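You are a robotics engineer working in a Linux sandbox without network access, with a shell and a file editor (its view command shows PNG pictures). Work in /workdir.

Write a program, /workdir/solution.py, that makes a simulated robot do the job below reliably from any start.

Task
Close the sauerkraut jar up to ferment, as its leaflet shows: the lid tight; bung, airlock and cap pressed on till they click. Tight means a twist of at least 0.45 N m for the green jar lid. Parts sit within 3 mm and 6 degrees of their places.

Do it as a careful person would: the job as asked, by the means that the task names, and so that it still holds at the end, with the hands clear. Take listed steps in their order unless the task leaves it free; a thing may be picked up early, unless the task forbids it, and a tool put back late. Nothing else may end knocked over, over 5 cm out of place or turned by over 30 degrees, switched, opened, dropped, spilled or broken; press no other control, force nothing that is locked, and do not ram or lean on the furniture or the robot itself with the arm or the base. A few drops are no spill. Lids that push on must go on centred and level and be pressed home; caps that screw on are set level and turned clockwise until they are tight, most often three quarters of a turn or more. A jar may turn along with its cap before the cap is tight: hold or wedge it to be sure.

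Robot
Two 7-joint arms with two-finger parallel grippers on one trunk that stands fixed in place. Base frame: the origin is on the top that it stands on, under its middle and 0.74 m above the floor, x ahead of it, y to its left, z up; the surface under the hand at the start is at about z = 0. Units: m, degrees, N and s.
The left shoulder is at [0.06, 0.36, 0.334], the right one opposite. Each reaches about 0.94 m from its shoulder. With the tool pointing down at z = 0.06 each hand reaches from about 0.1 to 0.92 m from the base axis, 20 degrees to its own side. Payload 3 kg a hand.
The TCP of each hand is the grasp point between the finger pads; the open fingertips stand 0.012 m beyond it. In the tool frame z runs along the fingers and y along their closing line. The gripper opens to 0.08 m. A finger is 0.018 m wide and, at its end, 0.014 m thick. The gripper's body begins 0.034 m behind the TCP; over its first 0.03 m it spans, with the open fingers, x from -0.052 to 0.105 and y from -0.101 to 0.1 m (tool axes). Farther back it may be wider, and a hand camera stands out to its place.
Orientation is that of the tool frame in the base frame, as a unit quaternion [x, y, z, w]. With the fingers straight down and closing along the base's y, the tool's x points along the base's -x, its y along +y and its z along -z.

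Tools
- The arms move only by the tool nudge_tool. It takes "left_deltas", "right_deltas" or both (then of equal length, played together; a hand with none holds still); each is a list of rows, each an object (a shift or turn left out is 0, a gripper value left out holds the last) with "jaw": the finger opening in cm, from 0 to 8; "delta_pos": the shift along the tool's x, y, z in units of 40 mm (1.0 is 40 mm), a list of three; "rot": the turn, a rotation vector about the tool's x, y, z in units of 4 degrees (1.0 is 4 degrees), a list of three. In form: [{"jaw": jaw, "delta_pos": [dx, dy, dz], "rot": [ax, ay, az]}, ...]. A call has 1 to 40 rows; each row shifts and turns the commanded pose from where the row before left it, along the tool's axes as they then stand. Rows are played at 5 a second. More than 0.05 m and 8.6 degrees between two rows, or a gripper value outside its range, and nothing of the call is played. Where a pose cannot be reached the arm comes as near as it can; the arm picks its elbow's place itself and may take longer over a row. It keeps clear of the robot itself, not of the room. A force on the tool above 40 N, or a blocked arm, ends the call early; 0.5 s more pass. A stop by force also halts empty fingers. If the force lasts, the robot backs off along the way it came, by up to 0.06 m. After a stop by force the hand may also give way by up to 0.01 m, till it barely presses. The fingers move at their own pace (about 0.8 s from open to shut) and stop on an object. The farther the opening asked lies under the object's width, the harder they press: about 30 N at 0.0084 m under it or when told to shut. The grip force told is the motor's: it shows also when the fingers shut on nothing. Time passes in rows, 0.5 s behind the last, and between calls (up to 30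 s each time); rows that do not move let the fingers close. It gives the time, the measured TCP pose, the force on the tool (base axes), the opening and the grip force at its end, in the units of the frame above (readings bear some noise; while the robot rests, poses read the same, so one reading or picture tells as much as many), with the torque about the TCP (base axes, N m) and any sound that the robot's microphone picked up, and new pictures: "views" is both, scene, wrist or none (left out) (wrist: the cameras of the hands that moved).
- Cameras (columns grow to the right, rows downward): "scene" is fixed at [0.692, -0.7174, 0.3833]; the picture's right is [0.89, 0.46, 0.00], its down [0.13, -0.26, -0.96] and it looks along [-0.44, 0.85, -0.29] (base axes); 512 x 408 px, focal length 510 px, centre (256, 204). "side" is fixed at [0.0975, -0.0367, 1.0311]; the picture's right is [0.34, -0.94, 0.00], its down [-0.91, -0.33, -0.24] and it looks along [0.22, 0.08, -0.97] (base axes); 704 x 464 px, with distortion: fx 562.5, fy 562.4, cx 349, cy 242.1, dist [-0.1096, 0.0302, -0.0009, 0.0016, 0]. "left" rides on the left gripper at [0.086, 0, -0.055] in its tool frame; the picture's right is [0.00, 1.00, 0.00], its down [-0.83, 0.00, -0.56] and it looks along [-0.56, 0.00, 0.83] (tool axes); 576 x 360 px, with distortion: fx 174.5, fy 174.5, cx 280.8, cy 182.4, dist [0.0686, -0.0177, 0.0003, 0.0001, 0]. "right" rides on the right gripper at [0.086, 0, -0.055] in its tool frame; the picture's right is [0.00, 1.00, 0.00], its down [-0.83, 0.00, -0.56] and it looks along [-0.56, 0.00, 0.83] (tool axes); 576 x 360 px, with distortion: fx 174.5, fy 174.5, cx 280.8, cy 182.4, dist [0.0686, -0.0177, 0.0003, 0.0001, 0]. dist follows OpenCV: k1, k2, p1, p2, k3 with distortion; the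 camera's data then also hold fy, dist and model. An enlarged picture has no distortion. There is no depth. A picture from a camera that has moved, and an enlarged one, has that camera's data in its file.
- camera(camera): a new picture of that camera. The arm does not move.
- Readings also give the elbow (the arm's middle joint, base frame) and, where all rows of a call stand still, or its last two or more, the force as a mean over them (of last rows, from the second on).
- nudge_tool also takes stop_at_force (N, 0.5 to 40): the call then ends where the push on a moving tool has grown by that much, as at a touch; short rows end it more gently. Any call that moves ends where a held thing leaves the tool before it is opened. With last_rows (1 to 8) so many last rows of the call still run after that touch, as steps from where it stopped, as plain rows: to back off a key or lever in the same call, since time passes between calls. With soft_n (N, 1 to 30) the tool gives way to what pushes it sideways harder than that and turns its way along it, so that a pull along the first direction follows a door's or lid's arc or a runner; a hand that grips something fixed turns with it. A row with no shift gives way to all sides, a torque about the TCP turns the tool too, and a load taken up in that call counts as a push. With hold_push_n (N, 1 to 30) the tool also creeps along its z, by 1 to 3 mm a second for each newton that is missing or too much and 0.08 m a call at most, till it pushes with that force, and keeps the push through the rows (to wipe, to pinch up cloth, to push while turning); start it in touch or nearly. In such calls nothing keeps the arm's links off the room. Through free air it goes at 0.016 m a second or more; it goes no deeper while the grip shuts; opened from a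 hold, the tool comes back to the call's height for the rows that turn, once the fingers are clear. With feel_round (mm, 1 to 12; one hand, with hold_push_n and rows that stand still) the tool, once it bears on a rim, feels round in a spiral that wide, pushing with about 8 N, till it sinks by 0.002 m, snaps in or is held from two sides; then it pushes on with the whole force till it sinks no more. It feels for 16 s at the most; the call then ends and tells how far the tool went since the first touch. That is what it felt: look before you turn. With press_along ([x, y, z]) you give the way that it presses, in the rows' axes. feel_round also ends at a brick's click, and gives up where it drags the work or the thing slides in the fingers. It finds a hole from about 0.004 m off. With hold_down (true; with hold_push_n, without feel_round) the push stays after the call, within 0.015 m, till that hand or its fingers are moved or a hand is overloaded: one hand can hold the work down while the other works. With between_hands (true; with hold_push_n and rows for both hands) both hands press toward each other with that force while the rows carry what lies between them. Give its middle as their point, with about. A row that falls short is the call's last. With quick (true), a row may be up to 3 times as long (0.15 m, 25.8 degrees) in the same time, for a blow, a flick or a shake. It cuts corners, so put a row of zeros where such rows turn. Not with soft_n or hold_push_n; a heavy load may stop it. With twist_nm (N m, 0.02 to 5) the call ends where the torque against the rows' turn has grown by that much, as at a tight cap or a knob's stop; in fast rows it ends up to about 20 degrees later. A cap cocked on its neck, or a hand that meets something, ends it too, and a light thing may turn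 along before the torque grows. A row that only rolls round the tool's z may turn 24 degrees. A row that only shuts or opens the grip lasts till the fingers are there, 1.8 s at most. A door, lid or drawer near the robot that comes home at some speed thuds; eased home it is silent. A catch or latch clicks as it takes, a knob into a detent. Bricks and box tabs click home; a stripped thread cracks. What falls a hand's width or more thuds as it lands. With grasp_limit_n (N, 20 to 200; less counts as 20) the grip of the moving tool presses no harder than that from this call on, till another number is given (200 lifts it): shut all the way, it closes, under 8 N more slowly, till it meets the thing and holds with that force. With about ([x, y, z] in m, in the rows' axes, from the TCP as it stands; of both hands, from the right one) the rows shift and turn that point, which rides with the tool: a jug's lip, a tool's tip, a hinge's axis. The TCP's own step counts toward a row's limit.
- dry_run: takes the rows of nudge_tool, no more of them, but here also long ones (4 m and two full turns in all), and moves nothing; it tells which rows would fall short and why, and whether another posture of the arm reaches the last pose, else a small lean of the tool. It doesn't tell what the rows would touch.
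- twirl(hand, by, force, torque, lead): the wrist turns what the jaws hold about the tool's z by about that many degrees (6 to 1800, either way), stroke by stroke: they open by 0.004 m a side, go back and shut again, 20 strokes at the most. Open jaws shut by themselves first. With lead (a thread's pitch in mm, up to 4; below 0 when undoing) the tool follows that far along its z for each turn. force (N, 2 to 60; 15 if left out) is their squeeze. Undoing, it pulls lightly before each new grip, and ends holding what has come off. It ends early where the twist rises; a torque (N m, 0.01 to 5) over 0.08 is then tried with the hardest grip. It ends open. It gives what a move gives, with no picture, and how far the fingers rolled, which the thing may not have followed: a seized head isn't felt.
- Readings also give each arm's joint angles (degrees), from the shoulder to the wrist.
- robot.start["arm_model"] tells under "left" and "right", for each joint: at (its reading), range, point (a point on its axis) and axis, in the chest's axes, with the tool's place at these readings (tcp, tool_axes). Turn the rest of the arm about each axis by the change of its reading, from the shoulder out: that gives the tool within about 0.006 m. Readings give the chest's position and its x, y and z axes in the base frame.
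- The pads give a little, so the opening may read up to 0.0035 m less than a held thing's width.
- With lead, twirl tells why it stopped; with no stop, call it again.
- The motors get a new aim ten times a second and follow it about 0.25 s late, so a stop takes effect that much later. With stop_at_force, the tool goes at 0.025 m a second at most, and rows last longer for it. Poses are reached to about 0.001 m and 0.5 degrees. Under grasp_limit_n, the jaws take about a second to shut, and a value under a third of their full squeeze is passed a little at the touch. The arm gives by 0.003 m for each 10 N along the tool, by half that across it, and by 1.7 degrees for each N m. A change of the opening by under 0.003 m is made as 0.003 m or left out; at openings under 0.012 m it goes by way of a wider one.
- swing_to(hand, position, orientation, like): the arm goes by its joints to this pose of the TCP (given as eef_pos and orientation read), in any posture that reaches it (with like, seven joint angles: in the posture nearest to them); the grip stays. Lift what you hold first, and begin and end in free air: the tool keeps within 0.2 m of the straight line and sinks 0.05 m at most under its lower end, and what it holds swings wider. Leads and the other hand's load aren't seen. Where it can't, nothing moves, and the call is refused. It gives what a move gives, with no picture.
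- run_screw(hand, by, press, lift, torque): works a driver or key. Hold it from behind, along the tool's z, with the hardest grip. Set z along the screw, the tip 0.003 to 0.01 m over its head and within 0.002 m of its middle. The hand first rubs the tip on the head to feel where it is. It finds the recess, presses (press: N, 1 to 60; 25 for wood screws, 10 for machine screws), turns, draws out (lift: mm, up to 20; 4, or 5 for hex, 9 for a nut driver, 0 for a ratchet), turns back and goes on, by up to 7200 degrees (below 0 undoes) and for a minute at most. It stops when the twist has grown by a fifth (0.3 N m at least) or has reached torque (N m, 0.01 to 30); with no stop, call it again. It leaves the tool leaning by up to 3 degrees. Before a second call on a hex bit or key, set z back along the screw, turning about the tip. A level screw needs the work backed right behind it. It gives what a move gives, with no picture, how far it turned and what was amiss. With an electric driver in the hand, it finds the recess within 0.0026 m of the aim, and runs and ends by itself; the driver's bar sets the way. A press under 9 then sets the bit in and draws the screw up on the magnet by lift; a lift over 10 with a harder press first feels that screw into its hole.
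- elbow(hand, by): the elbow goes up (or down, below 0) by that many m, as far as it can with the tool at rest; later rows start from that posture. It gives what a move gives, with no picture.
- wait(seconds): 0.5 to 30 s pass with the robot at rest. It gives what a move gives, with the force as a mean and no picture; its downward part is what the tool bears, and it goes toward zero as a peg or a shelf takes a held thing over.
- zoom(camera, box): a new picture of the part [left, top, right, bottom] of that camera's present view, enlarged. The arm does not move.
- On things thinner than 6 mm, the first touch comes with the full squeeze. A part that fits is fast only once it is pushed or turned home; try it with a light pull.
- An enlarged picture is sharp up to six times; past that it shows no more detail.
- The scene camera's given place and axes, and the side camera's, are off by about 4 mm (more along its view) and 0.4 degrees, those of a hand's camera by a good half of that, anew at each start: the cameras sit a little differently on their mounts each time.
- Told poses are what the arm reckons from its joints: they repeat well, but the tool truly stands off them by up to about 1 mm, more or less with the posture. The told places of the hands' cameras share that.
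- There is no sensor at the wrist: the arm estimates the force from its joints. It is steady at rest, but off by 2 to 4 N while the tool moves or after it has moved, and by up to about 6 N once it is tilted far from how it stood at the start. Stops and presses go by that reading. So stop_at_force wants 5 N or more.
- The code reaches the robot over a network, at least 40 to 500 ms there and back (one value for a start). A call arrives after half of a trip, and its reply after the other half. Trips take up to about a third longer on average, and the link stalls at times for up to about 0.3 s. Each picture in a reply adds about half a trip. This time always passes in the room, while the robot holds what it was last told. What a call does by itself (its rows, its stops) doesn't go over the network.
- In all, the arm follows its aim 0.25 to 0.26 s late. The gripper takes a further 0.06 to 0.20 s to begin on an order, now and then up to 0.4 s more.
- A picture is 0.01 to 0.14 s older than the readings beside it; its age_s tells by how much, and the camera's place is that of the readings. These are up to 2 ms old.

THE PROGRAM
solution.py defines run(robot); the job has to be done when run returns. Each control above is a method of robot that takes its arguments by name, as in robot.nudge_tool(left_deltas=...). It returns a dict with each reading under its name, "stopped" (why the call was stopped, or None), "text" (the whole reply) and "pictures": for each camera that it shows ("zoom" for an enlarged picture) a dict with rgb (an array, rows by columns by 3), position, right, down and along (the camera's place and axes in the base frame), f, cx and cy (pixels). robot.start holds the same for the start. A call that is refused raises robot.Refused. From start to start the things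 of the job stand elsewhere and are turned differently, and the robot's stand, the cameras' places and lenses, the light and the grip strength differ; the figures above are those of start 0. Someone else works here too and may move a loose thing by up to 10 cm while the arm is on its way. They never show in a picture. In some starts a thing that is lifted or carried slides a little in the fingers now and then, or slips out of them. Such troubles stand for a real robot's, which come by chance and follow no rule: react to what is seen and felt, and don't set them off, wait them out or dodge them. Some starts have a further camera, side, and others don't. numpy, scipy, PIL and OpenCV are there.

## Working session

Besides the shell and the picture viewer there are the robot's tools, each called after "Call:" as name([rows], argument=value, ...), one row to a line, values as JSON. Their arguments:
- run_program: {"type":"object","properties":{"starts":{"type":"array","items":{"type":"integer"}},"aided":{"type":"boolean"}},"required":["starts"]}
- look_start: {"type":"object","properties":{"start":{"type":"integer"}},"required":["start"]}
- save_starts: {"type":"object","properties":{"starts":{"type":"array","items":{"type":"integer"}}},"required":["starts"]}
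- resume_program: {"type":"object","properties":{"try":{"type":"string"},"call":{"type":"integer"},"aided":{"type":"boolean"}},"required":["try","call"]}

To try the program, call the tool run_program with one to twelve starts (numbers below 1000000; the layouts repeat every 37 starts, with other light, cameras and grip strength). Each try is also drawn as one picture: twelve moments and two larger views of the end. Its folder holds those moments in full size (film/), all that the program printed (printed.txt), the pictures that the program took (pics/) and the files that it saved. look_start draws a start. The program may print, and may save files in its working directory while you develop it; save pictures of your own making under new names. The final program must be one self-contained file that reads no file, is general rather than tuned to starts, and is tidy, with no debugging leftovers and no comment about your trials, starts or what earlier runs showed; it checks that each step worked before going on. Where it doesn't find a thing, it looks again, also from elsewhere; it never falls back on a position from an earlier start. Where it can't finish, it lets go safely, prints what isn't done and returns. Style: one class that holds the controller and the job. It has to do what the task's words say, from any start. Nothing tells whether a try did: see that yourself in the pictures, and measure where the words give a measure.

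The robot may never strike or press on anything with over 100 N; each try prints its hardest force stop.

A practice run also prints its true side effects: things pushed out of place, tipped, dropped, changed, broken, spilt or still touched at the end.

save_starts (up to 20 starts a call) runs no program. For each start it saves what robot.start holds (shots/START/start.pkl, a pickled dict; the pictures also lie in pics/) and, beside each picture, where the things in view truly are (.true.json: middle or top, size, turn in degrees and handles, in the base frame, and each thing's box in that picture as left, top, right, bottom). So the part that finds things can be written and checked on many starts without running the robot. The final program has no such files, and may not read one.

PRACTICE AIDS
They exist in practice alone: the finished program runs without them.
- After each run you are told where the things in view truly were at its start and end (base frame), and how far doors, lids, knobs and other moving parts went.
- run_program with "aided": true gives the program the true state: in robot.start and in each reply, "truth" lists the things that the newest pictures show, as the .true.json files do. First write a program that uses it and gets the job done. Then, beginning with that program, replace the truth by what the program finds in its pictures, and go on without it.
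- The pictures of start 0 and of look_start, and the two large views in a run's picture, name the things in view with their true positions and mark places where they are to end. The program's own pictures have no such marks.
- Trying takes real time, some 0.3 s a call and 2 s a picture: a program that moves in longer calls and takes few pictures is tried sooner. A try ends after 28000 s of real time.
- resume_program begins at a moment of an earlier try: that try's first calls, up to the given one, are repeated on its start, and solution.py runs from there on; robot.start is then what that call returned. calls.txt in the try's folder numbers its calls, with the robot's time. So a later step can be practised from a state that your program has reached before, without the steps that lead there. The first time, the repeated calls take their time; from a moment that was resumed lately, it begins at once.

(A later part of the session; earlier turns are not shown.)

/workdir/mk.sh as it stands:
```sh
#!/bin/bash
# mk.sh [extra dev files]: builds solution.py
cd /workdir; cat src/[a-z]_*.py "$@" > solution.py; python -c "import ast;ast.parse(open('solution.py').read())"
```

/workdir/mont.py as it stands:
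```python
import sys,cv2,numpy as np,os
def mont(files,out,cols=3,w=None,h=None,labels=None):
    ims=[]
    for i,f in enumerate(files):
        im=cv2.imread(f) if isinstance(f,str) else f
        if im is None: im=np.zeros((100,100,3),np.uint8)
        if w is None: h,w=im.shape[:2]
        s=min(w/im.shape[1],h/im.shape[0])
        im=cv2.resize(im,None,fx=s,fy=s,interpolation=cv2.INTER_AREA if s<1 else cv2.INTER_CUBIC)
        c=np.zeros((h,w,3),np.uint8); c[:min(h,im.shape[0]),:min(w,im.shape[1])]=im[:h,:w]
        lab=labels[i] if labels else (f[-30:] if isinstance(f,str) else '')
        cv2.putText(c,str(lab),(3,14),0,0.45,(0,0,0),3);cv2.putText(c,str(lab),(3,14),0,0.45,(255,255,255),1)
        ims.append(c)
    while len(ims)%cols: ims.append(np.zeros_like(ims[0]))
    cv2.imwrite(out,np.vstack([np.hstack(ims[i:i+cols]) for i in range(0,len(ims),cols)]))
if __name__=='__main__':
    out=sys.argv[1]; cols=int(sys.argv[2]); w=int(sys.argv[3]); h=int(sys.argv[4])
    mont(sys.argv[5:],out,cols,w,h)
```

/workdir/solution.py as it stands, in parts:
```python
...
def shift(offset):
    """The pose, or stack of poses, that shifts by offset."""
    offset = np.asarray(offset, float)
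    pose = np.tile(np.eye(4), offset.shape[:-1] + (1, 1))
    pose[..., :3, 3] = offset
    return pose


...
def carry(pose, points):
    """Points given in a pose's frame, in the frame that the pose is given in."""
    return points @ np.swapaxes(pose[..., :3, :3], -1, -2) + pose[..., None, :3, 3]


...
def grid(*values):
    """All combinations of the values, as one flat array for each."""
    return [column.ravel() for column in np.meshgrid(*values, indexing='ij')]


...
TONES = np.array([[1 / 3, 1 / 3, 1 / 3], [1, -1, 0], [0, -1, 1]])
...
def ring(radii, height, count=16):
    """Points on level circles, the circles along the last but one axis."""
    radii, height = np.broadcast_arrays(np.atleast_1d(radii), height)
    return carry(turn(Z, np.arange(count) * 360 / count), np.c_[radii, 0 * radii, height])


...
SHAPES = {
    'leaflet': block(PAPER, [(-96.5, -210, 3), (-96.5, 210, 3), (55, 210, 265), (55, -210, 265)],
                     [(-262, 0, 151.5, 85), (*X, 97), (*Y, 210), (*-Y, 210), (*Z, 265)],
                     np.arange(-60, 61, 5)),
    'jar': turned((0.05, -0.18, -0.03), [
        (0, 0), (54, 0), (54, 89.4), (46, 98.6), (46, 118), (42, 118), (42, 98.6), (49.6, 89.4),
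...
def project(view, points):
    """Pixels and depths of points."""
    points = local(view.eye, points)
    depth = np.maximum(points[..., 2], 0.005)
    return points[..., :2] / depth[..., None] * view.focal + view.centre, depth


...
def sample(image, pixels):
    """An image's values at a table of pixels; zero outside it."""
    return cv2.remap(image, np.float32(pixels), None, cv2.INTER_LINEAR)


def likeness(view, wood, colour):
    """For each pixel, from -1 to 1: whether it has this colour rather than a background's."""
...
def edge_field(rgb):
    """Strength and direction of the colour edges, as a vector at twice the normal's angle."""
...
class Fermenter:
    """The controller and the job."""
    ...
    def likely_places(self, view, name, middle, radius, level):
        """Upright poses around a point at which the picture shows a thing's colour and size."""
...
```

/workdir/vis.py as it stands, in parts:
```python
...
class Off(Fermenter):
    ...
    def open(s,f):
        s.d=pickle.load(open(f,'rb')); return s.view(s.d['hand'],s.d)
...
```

```bash
cd /workdir && cat runs/154_start257/printed.txt; cat runs/154_start257/pics/034_zoom.json; sed -n '/def picture/,/def view/p' src/e_move.py; sed -n 140,312p src/e_move.py; cat dev/log.py; python mont.py m.png 2 640 480 runs/154_start257/pics/0{07,34,38,49}_zoom.png
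```

```text
Not done: guard, weight, seal, lid, bung, body, bell, cap; not found: seal.
{"position": [0.259, 0.3094, 0.4923], "right": [0.3388, 0.9409, -0.0021], "down": [0.8591, -0.3084, 0.4085], "along": [0.3837, -0.1402, -0.9128], "f": 250.2, "cx": 277.4, "cy": 214.2, "age_s": 0.031}    def picture(self, hand, middle, radius):
        """An enlarged picture of what lies within radius of a point."""
        if not self.settled:
            self.call('wait', seconds=0.5)
        lens, eye = self.lens[hand], self.eye(hand)
        size = np.array(lens['rgb'].shape[1::-1])
        points = local(eye, middle) + radius * np.array([X, -X, Y, -Y, Z, -Z])
        flat = np.clip(points[:, :2] / np.maximum(points[:, 2:], 0.01), -1.5, 1.5)
        bend = np.polyval([*lens['dist'][1::-1], 1], np.minimum((flat ** 2).sum(1), 2))
        pixels = np.clip(lens['f'] * flat * bend[:, None] + [lens['cx'], lens['cy']], 0, size)
        half = size / 2 * np.clip((np.ptp(pixels, axis=0) / size).max(), 1 / 6, 1)
        centre = np.clip((pixels.min(0) + pixels.max(0)) / 2, half, size - half)
        box = [int(round(value)) for value in (*(centre - half), *(centre + half))]
        shot = self.robot.zoom(camera=hand, box=box)['pictures']['zoom']
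        return self.view(hand, shot)

    def stand_back(self, hand, middle, span, heights, headings, slants=(5, 22, 38), skip=()):
        """Brings a camera to where it has a free view of a point from about this far."""
        heading, height, slant, far = grid(headings, heights, slants, (1, 1.3))
        sights = (shift(middle) @ turn(Z, heading) @ turn(Y, height - 90)
                  @ shift(np.outer(far * span, Z)))
        tools = sights @ POINTING_DOWN @ turn(Y, slant) @ shift(-CAMERA[:3, 3])
        line = middle + np.linspace(0.1, 0.8, 12)[:, None] * (sights[:, None, :3, 3] - middle)
        hidden = np.clip(1 - self.gap(line, skip).min(1) / 0.02, 0, 3)
        free = self.hand_room(tools, self.opening(hand)) > 0.02
        costs = np.where(free, 2 * hidden + 3 * far, np.inf)
        self.park(OTHER[hand])
        self.swing(hand, self.best_posture(hand, tools[:, None], costs)[2])

        """How far an arm keeps from the things, the rest of the robot, its column and its shoulder.

        A swing has to keep well away from the arm's own column; straight moves have some leeway."""
        def between(middles, radii, spheres):
            gaps = cdist(middles.reshape(-1, 3), spheres[:, :3]) - spheres[:, 3]
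            return (gaps.min(1).reshape(len(middles), -1) - radii).min(1)

        middles, radii = arm_spheres(frames)
        other = OTHER[hand]
        if other_joints is None:
            other_joints = self.joints(other)
        other_frames = arm_frames(other, other_joints)
        other_middles, other_radii = arm_spheres(other_frames)
        fingers = hand_spheres(self.opening(other))[:-len(PALM)]
        others = np.vstack([MAST, COLUMN + [*SHOULDER[other], 0]]
                           + [np.c_[points, other_radii] for points in other_middles]
                           + [np.c_[carry(tool, fingers[:, :3]), fingers[:, 3]]
                              for tool in other_frames[:, 7]])
        limbs = slice(3, -len(PALM))
        bulges = carry(frames[:, 1], BULGES)
        shoulder = np.linalg.norm(bulges[:, :, None] - middles[:, None, 7:], axis=-1)
        return np.array([
            (self.gap(middles[:, limbs]) - radii[limbs]).min(1),
            between(middles, radii, others),
            between(middles[:, 3:], radii[3:], COLUMN + [*SHOULDER[hand], -leeway]),
            (shoulder - BULGE_RADIUS + leeway - radii[7:]).min((1, 2))])

    def travel_room(self, hand, joints):
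        """For each posture, the rooms of the arm, of the hand and of what it holds."""
        frames = arm_frames(hand, joints)
        rooms = [*self.arm_room(hand, frames), frames[:, 7, 2, 3] - 0.06,
                 self.hand_room(frames[:, 7], self.opening(hand))]
        if self.load and self.load.hand == hand:
            rings = ring(*SHAPES[self.load.name].profile.T)
            points = carry(frames[:, 7] @ self.load.pose, rings.reshape(-1, 3))
            rooms.append(np.minimum(self.gap(points), self.gap(points - self.load.sag * Z)).min(-1))
        return np.transpose(rooms)

    def best_posture(self, hand, tracks, costs, other_joints=None):
        """The cheapest of the tracks of tool poses that the arm can follow, clear of everything.

        Gives its cost, its index and the posture at its first pose."""
        index = np.flatnonzero(np.isfinite(costs))
        last_joint = np.arange(JOINT_LOW[6] + 9, JOINT_HIGH[6] - 6, 6.0)
        first = arm_postures(hand, tracks[index, :1], last_joint).reshape(-1, 7)
        index = np.repeat(index, 4 * len(last_joint))
        costs = costs[index] + np.nan_to_num(np.abs(first - self.joints(hand)).max(1)) / 150
        costs += sum(3 * (np.abs(first - joints).max(1) < 25) for joints in self.shunned[hand])
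        ranks = costs + strain(first)
        order = np.argsort(ranks)[:np.isfinite(ranks).sum()]
        for begin in range(0, min(len(order), 1500), 150):
            tried = order[begin:begin + 150]
            joints, worst = first[tried], 0
            for tools, leeway in zip(np.swapaxes(tracks[index[tried]], 0, 1), (0, 0.03)):
                joints, miss = follow(hand, joints, tools)
                room = self.arm_room(hand, arm_frames(hand, joints), other_joints, leeway).min(0)
                here = (strain(joints) + (np.abs(joints - first[tried]).max(1) / 60) ** 2
                        + 0.008 / (np.abs(room) + 0.004))
                worst = np.maximum(worst, np.where((room > 0) & (miss < 0.001), here, np.inf))
            totals = costs[tried] + worst
            if np.isfinite(totals).any():
                best = tried[totals.argmin()]
                return totals.min(), index[best], first[best]
        raise self.Trouble(f'the {hand} arm has no posture for this')

    def route(self, hand, goal):
        """Postures between which the arm can swing clear of everything, the goal last.

        A room that is scant at one end may stay so near that end; the others have to be kept."""
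        def spare(postures):
            margins = at_ends + 0.0002 * cdist(postures, [start, goal])[..., None]
            return (self.travel_room(hand, postures) - np.minimum(margins.min(1), 0.012)).min(1)

        start = self.joints(hand)
        at_ends = self.travel_room(hand, np.array([start, goal])) - 0.003
        stops = np.linspace(start, goal, 5)
        tools = shift(np.outer([0.04, 0.1, 0.2], Z))[:, None] @ arm_frames(hand, stops)[:, 7]
        raised = arm_postures(hand, tools, stops[:, 6])
        raised = np.vstack([raised[np.abs(raised - stops[:, None]).max(-1) < 70],
                            stops - [0, 20, 0, 0, 0, 0, 0]])
        for spread in (8, 20, 40, 30) if at_ends[1].min() > -0.003 else ():
            loose = np.repeat(np.vstack([stops, raised]), 3, 0)
            nodes = np.vstack([raised, loose + self.random.normal(0, spread, loose.shape)])
            nodes = nodes[((nodes > JOINT_LOW + 4) & (nodes < JOINT_HIGH - 8)).all(1)]
            nodes = np.vstack([start, goal, nodes[spare(nodes) > 0.01]])
            lengths, free = cdist(nodes, nodes) + 30, set()
            for _ in range(150):
                before = dijkstra(lengths, indices=0, return_predecessors=True)[1]
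                if before[1] < 0:
                    break
                path = [1]
                while path[0]:
                    path.insert(0, before[path[0]])
                for leg in sorted(set(zip(path, path[1:])) - free):
                    ends = nodes[list(leg)]
                    steps = np.linspace(*ends, int(np.ptp(ends, axis=0).max() / 2) + 2)
                    if spare(steps).min() < 0:
                        lengths[leg] = lengths[leg[::-1]] = 0
                        break
                    free.add(leg)
                else:
                    return nodes[path[1:]]
        self.shunned[hand].append(goal)
        raise self.Trouble(f'the {hand} arm has no free way')

    def swing(self, hand, goal):
        """Goes to a posture by the joints, in shorter legs where a long one is refused.

        No leg takes the tool far, or the robot might choose a way of its own for it."""
        stops, stride = list(self.route(hand, goal)), 70
        for _ in range(60):
            way = stops[0] - self.joints(hand)
            path = arm_frames(hand, np.linspace(self.joints(hand), stops[0], 9))[:, 7, :3, 3]
            length = np.linalg.norm(np.diff(path, axis=0), axis=1).sum()
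            legs = int(max(np.abs(way).max() / stride, length / 0.45)) + 1
            joints = self.joints(hand) + way / legs
            tool = arm_frames(hand, joints)[0, 7]
            try:
                self.call('swing_to', hand=hand, position=tool[:3, 3].tolist(),
                          orientation=Rotation.from_matrix(tool[:3, :3]).as_quat().tolist(),
                          like=joints.tolist())
            except self.robot.Refused:
                stride = np.abs(way / legs).max() / 2.2
                if stride < 4:
                    break
                continue
            if self.reading['stopped']:
                raise self.Trouble(self.reading['stopped'])
            there = np.allclose(self.tool(hand), arm_frames(hand, stops[0])[0, 7], atol=0.02)
            stops, stride = stops[legs == 1 or there:], min(1.5 * stride, 70)
            if not stops:
                return
        self.shunned[hand].append(goal)
        raise self.Trouble(f'the {hand} arm does not swing there')

    def park(self, hand):
        if np.abs(self.joints(hand) - PARKED).max() > 10:
            self.swing(hand, PARKED)

    # ----- Pictures -----

    def eye(self, hand):
        return self.tool(hand) @ self.camera[hand]

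    def picture(self, hand, middle, radius):
        """An enlarged picture of what lies within radius of a point."""
        if not self.settled:
            self.call('wait', seconds=0.5)
        lens, eye = self.lens[hand], self.eye(hand)
        size = np.array(lens['rgb'].shape[1::-1])
        points = local(eye, middle) + radius * np.array([X, -X, Y, -Y, Z, -Z])
        flat = np.clip(points[:, :2] / np.maximum(points[:, 2:], 0.01), -1.5, 1.5)
        bend = np.polyval([*lens['dist'][1::-1], 1], np.minimum((flat ** 2).sum(1), 2))
        pixels = np.clip(lens['f'] * flat * bend[:, None] + [lens['cx'], lens['cy']], 0, size)
        half = size / 2 * np.clip((np.ptp(pixels, axis=0) / size).max(), 1 / 6, 1)
        centre = np.clip((pixels.min(0) + pixels.max(0)) / 2, half, size - half)
        box = [int(round(value)) for value in (*(centre - half), *(centre + half))]
        shot = self.robot.zoom(camera=hand, box=box)['pictures']['zoom']
        return self.view(hand, shot)

    def stand_back(self, hand, middle, span, heights, headings, slants=(5, 22, 38), skip=()):
        """Brings a camera to where it has a free view of a point from about this far."""
        heading, height, slant, far = grid(headings, heights, slants, (1, 1.3))
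        sights = (shift(middle) @ turn(Z, heading) @ turn(Y, height - 90)
                  @ shift(np.outer(far * span, Z)))
        tools = sights @ POINTING_DOWN @ turn(Y, slant) @ shift(-CAMERA[:3, 3])
        line = middle + np.linspace(0.1, 0.8, 12)[:, None] * (sights[:, None, :3, 3] - middle)
        hidden = np.clip(1 - self.gap(line, skip).min(1) / 0.02, 0, 3)
        free = self.hand_room(tools, self.opening(hand)) > 0.02
        costs = np.where(free, 2 * hidden + 3 * far, np.inf)
        self.park(OTHER[hand])
        self.swing(hand, self.best_posture(hand, tools[:, None], costs)[2])



# ---------------- development wrapper ----------------
import pickle,time,sys,traceback
NAMES={'jar':'sauerkraut jar','guard':'cabbage guard','weight':'stoneware weight','seal':'jar seal','lid':'green jar lid','bung':'rubber bung','body':'airlock body','bell':'airlock bell','cap':'airlock cap','large board':'jar parts board','small board':'airlock board','leaflet':'fermenting jar leaflet'}
np.set_printoptions(precision=1,suppress=True,linewidth=200)
class Proxy:
    def __init__(p,robot): p.r=robot; p.n=0; p.start=robot.start; p.Refused=robot.Refused; p.truth={}; p.off=np.zeros(2); p.note(robot.start)
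    def note(p,r):
        for t in r.get('truth') or []:
            o=p.truth.get(t['name']); p.truth[t['name']]=t
            if o and np.linalg.norm(np.subtract(o['centre'],t['centre']))>0.004 and 's' in p.__dict__:
                k=[k for k in NAMES if NAMES[k]==t['name']][0]
                if not (p.s.load and p.s.load.name==k) and not (k in STEPS and o['centre'][2]>0.1): p.s.log('!! MOVED',k,o['centre'],o['tilt'],'->',t['centre'],t['tilt'])
        if 's' in p.__dict__ and 'guard' in p.s.stack and r.get('truth') and NAMES['guard'] in p.truth:
            o=np.round(np.subtract(p.truth[NAMES['guard']]['centre'],p.truth[NAMES['jar']]['centre'])[:2]*1000)
            if np.abs(o-p.off).max()>1.5: p.off=o; p.s.log('!! GUARD',o)
    def __getattr__(p,k):
        def f(**a):
            try: r=getattr(p.r,k)(**a)
            except p.Refused as e: p.s.log('   refused',k,a.get('hand'),np.array(a.get('like',0)),str(e)[:130]); raise
            p.n+=1; p.note(r); return r
        return f
STATE=('hand','thread_left','clicked','camera','wood','poses','stack','load','unseen_height')
class Dev(Fermenter):
    def __init__(s,robot):
        Fermenter.__init__(s,Proxy(robot)); s.nv=0; s.troubles=[]; s.g=open('swings.txt','w'); s.robot.s=s; s.f=open('log.txt','w')
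    def log(s,*a): print('[%d %.0f]'%(s.robot.n,s.reading['clock']),*a,file=s.f,flush=True)
    def mark(s,t): s.log('*',t)
    def state(s): return pickle.loads(pickle.dumps({k:getattr(s,k) for k in STATE}))
    def snap(s,tag):
        pickle.dump(dict(s.state(),reading={k:v for k,v in s.reading.items() if k!='pictures'},lens={h:{k:v for k,v in s.lens[h].items()} for h in HANDS}),open('s%03d_%s.pkl'%(s.robot.n,tag),'wb'))
    def call(s,control,**a):
        r=Fermenter.call(s,control,**a)
        if control=='swing_to': print(s.robot.n,a['hand'],np.array(a['like']),s.joints(a['hand']),file=s.g,flush=True)
        h=a.get('hand') or ('left' if 'left_deltas' in a else 'right')
        extra=[l[:260] for l in r['text'].split('\n') if l.strip() and not l.startswith(('clock','stops so far','head pan','left_','right_','chest','left joints','right joints','stopped'))]
        if r['stopped'] or extra or 'hold_push_n' in a: s.log('  ',control,h,{k:v for k,v in a.items() if 'deltas' not in k and k not in('position','orientation','like')},(r['stopped'] or '')[:70],extra,'F',s.force(h),'T',r[h+'_torque'],'at',s.tool(h)[:3,3]*1000,*((s.opening(h),r[h+'_grip_force']) if 'left the' in (r['stopped'] or '') else ()))
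        return r
    def view(s,hand,shot):
        v=Fermenter.view(s,hand,shot); v.n=s.nv
        v.d=dict(shot,hand=hand,tool=s.tool(hand),opening=s.opening(hand),joints={h:s.joints(h) for h in HANDS},truth=dict(s.robot.truth),state=s.state())
        pickle.dump(v.d,open('v%03d.pkl'%s.nv,'wb')); s.nv+=1
        return v
    def best_fit(s,view,name,guesses,slack):
        t0=time.process_time(); r=p,sup,fill=Fermenter.best_fit(s,view,name,guesses,slack); ok=sup>(sys._getframe(1).f_locals['enough'] or 0.72-fill/5)
        by=sys._getframe(2).f_code.co_name
        view.d.update(name=name,guesses=guesses,slack=slack,result=p if ok else None,by=by); pickle.dump(view.d,open('v%03d.pkl'%view.n,'wb'))
        c=carry(p,SHAPES[name].middle[None]*(0.5/0.65 if name=='body' else 1))[0]; t=s.robot.truth.get(NAMES.get(name))
        if SHAPES[name].table is None: c=p[:3,3]; t=t and dict(t,centre=[*t['centre'][:2],0])
        s.log('v%d'%view.n,by,name,'OK' if ok else 'NO','sup %.2f fill %.2f'%(sup,fill),'at',c*1000,'tilt %.1f'%angle_between(p[:3,2],Z),*(('err',(c-t['centre'])*1000,t['tilt']) if t else ()),'%.1fs'%(time.process_time()-t0))
        return r
    def take(s,name,grip,tries):
        s.snap('take_'+name); s.log('take',name,grip.hand,'tcp',grip.pose[:3,3]*1000,'tilt %d'%round(np.degrees(np.arctan2(-grip.pose[2,0],-grip.pose[2,2]))),'open',grip.opening,grip.joints)
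        Fermenter.take(s,name,grip,tries); s.log('held',s.opening(grip.hand),s.reading[grip.hand+'_grip_force'])
    def set_jaws(s,hand,o,*a):
        Fermenter.set_jaws(s,hand,o,*a)
        if o==0: s.log('  shut',s.opening(hand),s.reading[hand+'_grip_force'])
    def check_load(s):
        old=s.load.pose; Fermenter.check_load(s); m=SHAPES[s.load.name].middle[None]
        s.log('  in hand moved',(carry(s.load.pose,m)-carry(old,m))[0]*1000,turn_of(swivel(old[:3,2],s.load.pose[:3,2])))
    def let_go(s):
        s.log('* let go',np.array(s.off_seat(s.load.name))*[1000,1000,1]); Fermenter.let_go(s)
    def seen_on_seat(s,hand,name):
        r=Fermenter.seen_on_seat(s,hand,name); s.log('* off seat',name,r,np.array(s.off_seat(name))*[1000,1000,1]); return r
    def centre(s,hand,name):
        s.log('* centre',name,*s.bell(name)); n=s.robot.n; Fermenter.centre(s,hand,name)
        if n!=s.robot.n: s.log('* centred',name,*s.bell(name))
    def bell(s,k):
        T=s.robot.truth; h=SHAPES[k].height; o=(carry(s.poses[k],Z[None]*h)[0]-s.seat(k,h)[:3,3])*1000
        return (o,'true',np.subtract(T[NAMES[k]]['centre'],T[NAMES['body' if k=='bell' else 'jar']]['centre'])[:2]*1000,T[NAMES[k]]['tilt']) if T else (o,)
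    def roll(s,hand,d,lead=0):
        r=Fermenter.roll(s,hand,d,lead)
        if lead: s.twist(hand)
        return r
    def run_down(s,hand,push):
        s.tw=[]; Fermenter.run_down(s,hand,push); s.log('* run down',round(s.thread_left),' '.join(s.tw),s.yaws())
    def idle_twist(s,hand):
        s.tw=[]; s.idle=Fermenter.idle_twist(s,hand); s.log('* TWIST idle %.2f'%s.idle,[t.split('/')[0] for t in s.tw],s.joints(hand)); s.tw=[]; return s.idle
    def screw_on(s,hand):
        Fermenter.screw_on(s,hand)
    def bear_on(s,hand,n):
        Fermenter.bear_on(s,hand,n)
        if sys._getframe(1).f_code.co_name=='press': k=s.stack[-1]; s.log('* press',s.force(hand),'%.1f'%(1000*(s.tool(hand)[2,3]-0.012-SHAPES[k].height-s.seat(k)[2,3])))
    def twist(s,hand):
        t=Fermenter.twist(s,hand); s.tw.append('%d/%d/%d'%(round(t*100),s.force(hand)[2],np.hypot(*s.force(hand)[:2]))); return t
    def yaws(s):
        if not s.robot.truth: return ''
        s.robot.camera(camera='scene'); T=s.robot.truth; return 'jar %d rel %d'%(T[NAMES['jar']]['yaw'],(T[NAMES['jar']]['yaw']-T[NAMES['lid']]['yaw'])%360)
    def bear_on_lid(s,hand,push):
        s.log('* bear on lid',round(s.thread_left),s.yaws()); z=s.poses['lid'][2,3]+LID_TOUCH; Fermenter.bear_on_lid(s,hand,push); s.log('* borne %.1f'%(1000*(s.tool(hand)[2,3]-z)),s.force(hand))
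    def twist_tight(s,hand,push):
        s.tw=[]; r=Fermenter.twist_tight(s,hand,push); s.log('* TWIST',r,len(s.tw),' '.join(s.tw[-18:]),'z %.1f'%(s.tool(hand)[2,3]*1000),s.yaws()); return r
    def peek(s,hand):
        tool=s.tool(hand); top=s.poses['lid'][:3,3]+0.037*Z
        s.glide(hand,shift(top+0.075*Z-s.eye(hand)[:3,3]+0.03*Z)@tool); s.glide(hand,shift(top+0.075*Z-s.eye(hand)[:3,3])@s.tool(hand),0.008)
        v=s.picture(hand,top-0.02*Z,0.014); g=s.poses['jar']@shift(Z*.08)
        lid,sup0=fit_edges(v,lambda p:s.edges(v,'lid',p),s.poses['lid'],Z*.03,np.array([.002,.002,.001,.2,.2,.2]),(14,7,3)); old=s.poses['lid']; s.poses['lid']=lid
        p,sup=max((fit_edges(v,lambda p:s.edges(v,'guard',p),shift(o)@g,Z*.033,np.array([.004,.004,.0005,.2,.2,.2]),(14,7,3)) for o in np.transpose(grid([-.002,0,.002],[-.002,0,.002],[0]))),key=lambda r:r[1].mean())
        s.poses['lid']=old; T=s.robot.truth
        s.log('* PEEK v%d'%v.n,(carry(p,Z[None]*.033)[0]-carry(lid,Z[None]*.03)[0])[:2]*1000,'%.2f %.2f'%(sup.mean(),sup0.mean()),T and np.subtract(T[NAMES['guard']]['centre'],T[NAMES['jar']]['centre'])[:2]*1000)
        s.lift(hand,0.03); s.glide(hand,tool)
    def lay_anew(s,name):
        s.log('* LAY ANEW',name); Fermenter.lay_anew(s,name)
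    def drag(s,name):
        s.log('* LAY drag',name); Fermenter.drag(s,name)
    def add(s,name):
        s.snap('add_'+name); s.log('=== add',name)
        try: Fermenter.add(s,name)
        except Exception as e:
            s.log('* TROUBLE',repr(e)[:200],'' if isinstance(e,s.Trouble) else traceback.format_exc()[-600:]); s.troubles.append(str(e)[:60]); raise
        final(s,[k for k in ('guard','weight',name) if k in s.stack],False)
def run(robot):
    s=Dev(robot)
    try: MAIN(s)
    except Exception as e:
        s.log(traceback.format_exc()[-500:]); s.snap('fail'); print('FAILED',repr(e))
    final(s); print(s.troubles)
def final(s,names=STEPS,pic=True):
    if not s.robot.truth: return
    if pic: s.robot.camera(camera='scene')
    T=s.robot.truth; j=np.array(T[NAMES['jar']]['centre'])
    s.log('FINAL' if pic else 'now',' '.join('%s %s t%d'%(k,np.int32(np.round((T[NAMES[k]]['centre']-j*[1,1,0])*1000)),T[NAMES[k]]['tilt']) for k in dict.fromkeys(names) if NAMES[k] in T))
def MAIN(s): s.run()
```

View /workdir/m.png

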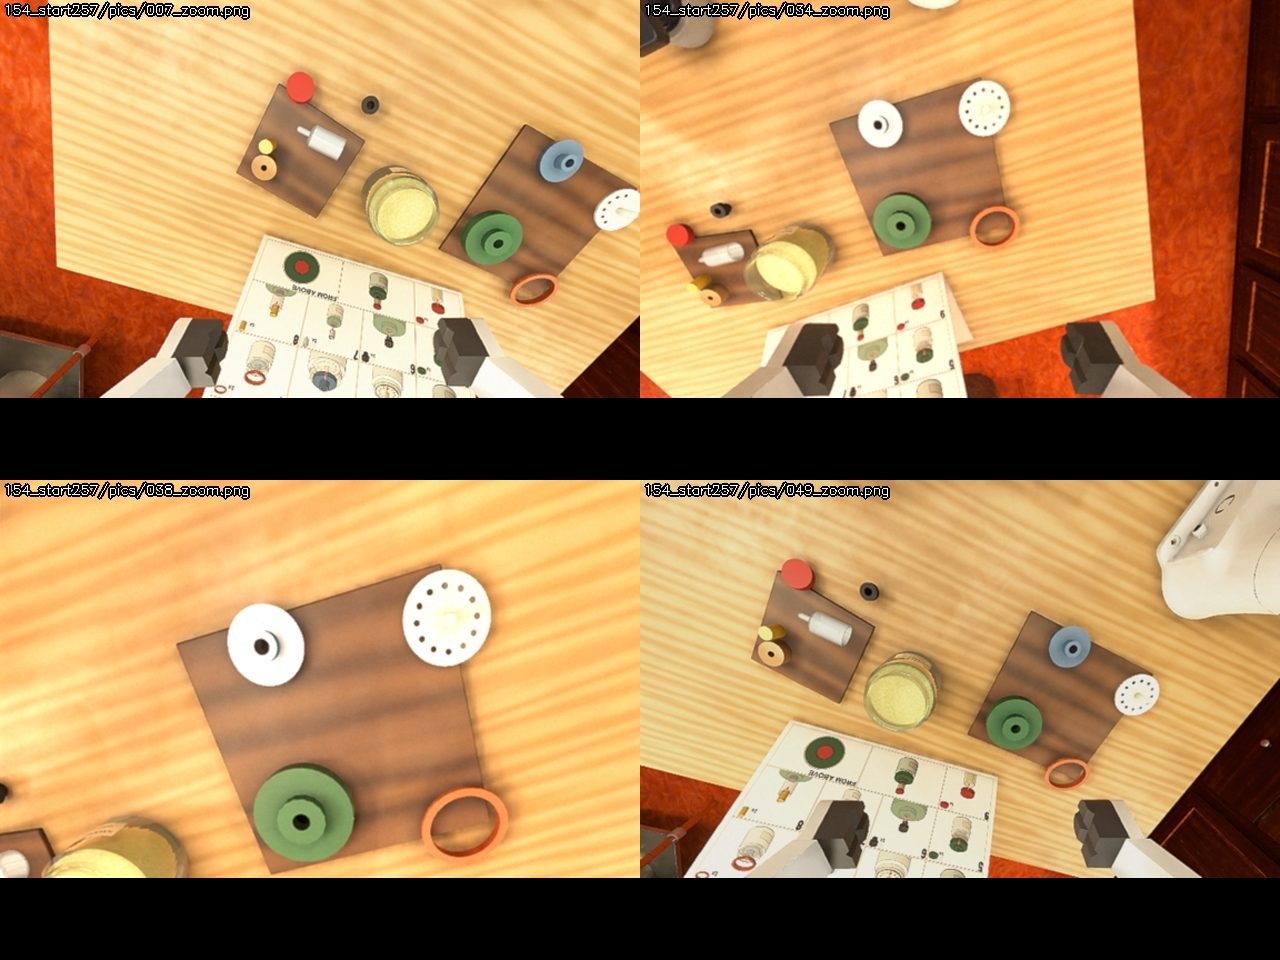

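```bash
cd /workdir && cat > t40.py <<'E'
import json,glob,sys,numpy as np,cv2
from PIL import Image
exec(open('solution.py').read())
np.set_printoptions(precision=2,suppress=True,linewidth=200)
def mk(f):
    j=json.load(open(f[:-3]+'json')); rgb=np.float32(Image.open(f).convert('RGB'))
    eye=np.eye(4); eye[:3,:3]=np.array([j['right'],j['down'],j['along']]).T; eye[:3,3]=j['position']
    v=SimpleNamespace(hand='left',eye=eye,focal=j['f'],rgb=rgb,centre=np.array([j['cx'],j['cy']]),field=edge_field(rgb),free=np.ones(rgb.shape[:2],np.float32))
    v.paper=0*v.free; return v
def wood(v):
    table=np.transpose(grid(np.arange(0.14,0.5,0.01),np.arange(-0.5,0.6,0.01),[0])); px=project(v,table)[0][None]
    seen=sample(v.free,px)>0.99; return np.median(sample(v.rgb,px)[seen],0)
D='runs/154_start257/pics/'
W={'r':wood(mk(D+'007_zoom.png')),'l':wood(mk(D+'034_zoom.png'))}; print(W)
s=Fermenter.__new__(Fermenter); s.poses={}; s.stack=[]; s.load=None
ims=[]
for n,h in (('007','r'),('034','l'),('049','r'),('060','l')):
    v=mk(D+n+'_zoom.png'); s.wood={'left':W[h]}
    like=likeness(v,W[h],SHAPES['seal'].colour)
    p=project(v,np.array([[0.469,0.321,0.013]]))[0][0].astype(int)
    pts=project(v,carry(shift([0.469,0.321,0.013]),ring(0.0416,0.004,12)[0]))[0][None]
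    c=sample(v.rgb,pts)[0]; print(n,p); print(c.astype(int).T); print((np.log((c+10)/(W[h]+10))@TONES.T).T); print(sample(like,pts))
    print([q[:3,3] for q in s.likely_places(v,'seal',np.array([0.469,0.321,0]),0.3,0)])
    x,y=p; x=np.clip(x,50,v.rgb.shape[1]-50); y=np.clip(y,50,v.rgb.shape[0]-50)
    a=v.rgb[y-50:y+50,x-50:x+50]; b=np.dstack([like[y-50:y+50,x-50:x+50]*127+128]*3)
    ims.append(cv2.resize(np.vstack([a,b]),None,fx=3,fy=3))
Image.fromarray(np.uint8(np.hstack(ims))).save('m.png')
E
python t40.py
```

```text
{'r': array([239.46, 185.94, 111.88], dtype=float32), 'l': array([252.89, 186.26, 106.89], dtype=float32)}
007 [481 259]
[[238]
 [150]
 [ 89]]
[[-0.14]
 [ 0.2 ]
 [-0.  ]]
[[0.01]]
[]
034 [317 205]
[[250]
 [153]
 [ 81]]
[[-0.15]
 [ 0.17]
 [-0.07]]
[[0.51]]
[]
049 [384 263]
[[225]
 [149]
 [ 89]]
[[-0.15]
 [ 0.15]
 [ 0.  ]]
[[0.29]]
[]
060 [194 230]
[[247]
 [166]
 [104]]
[[-0.05]
 [ 0.09]
 [ 0.09]]
[[-0.56]]
[]
```

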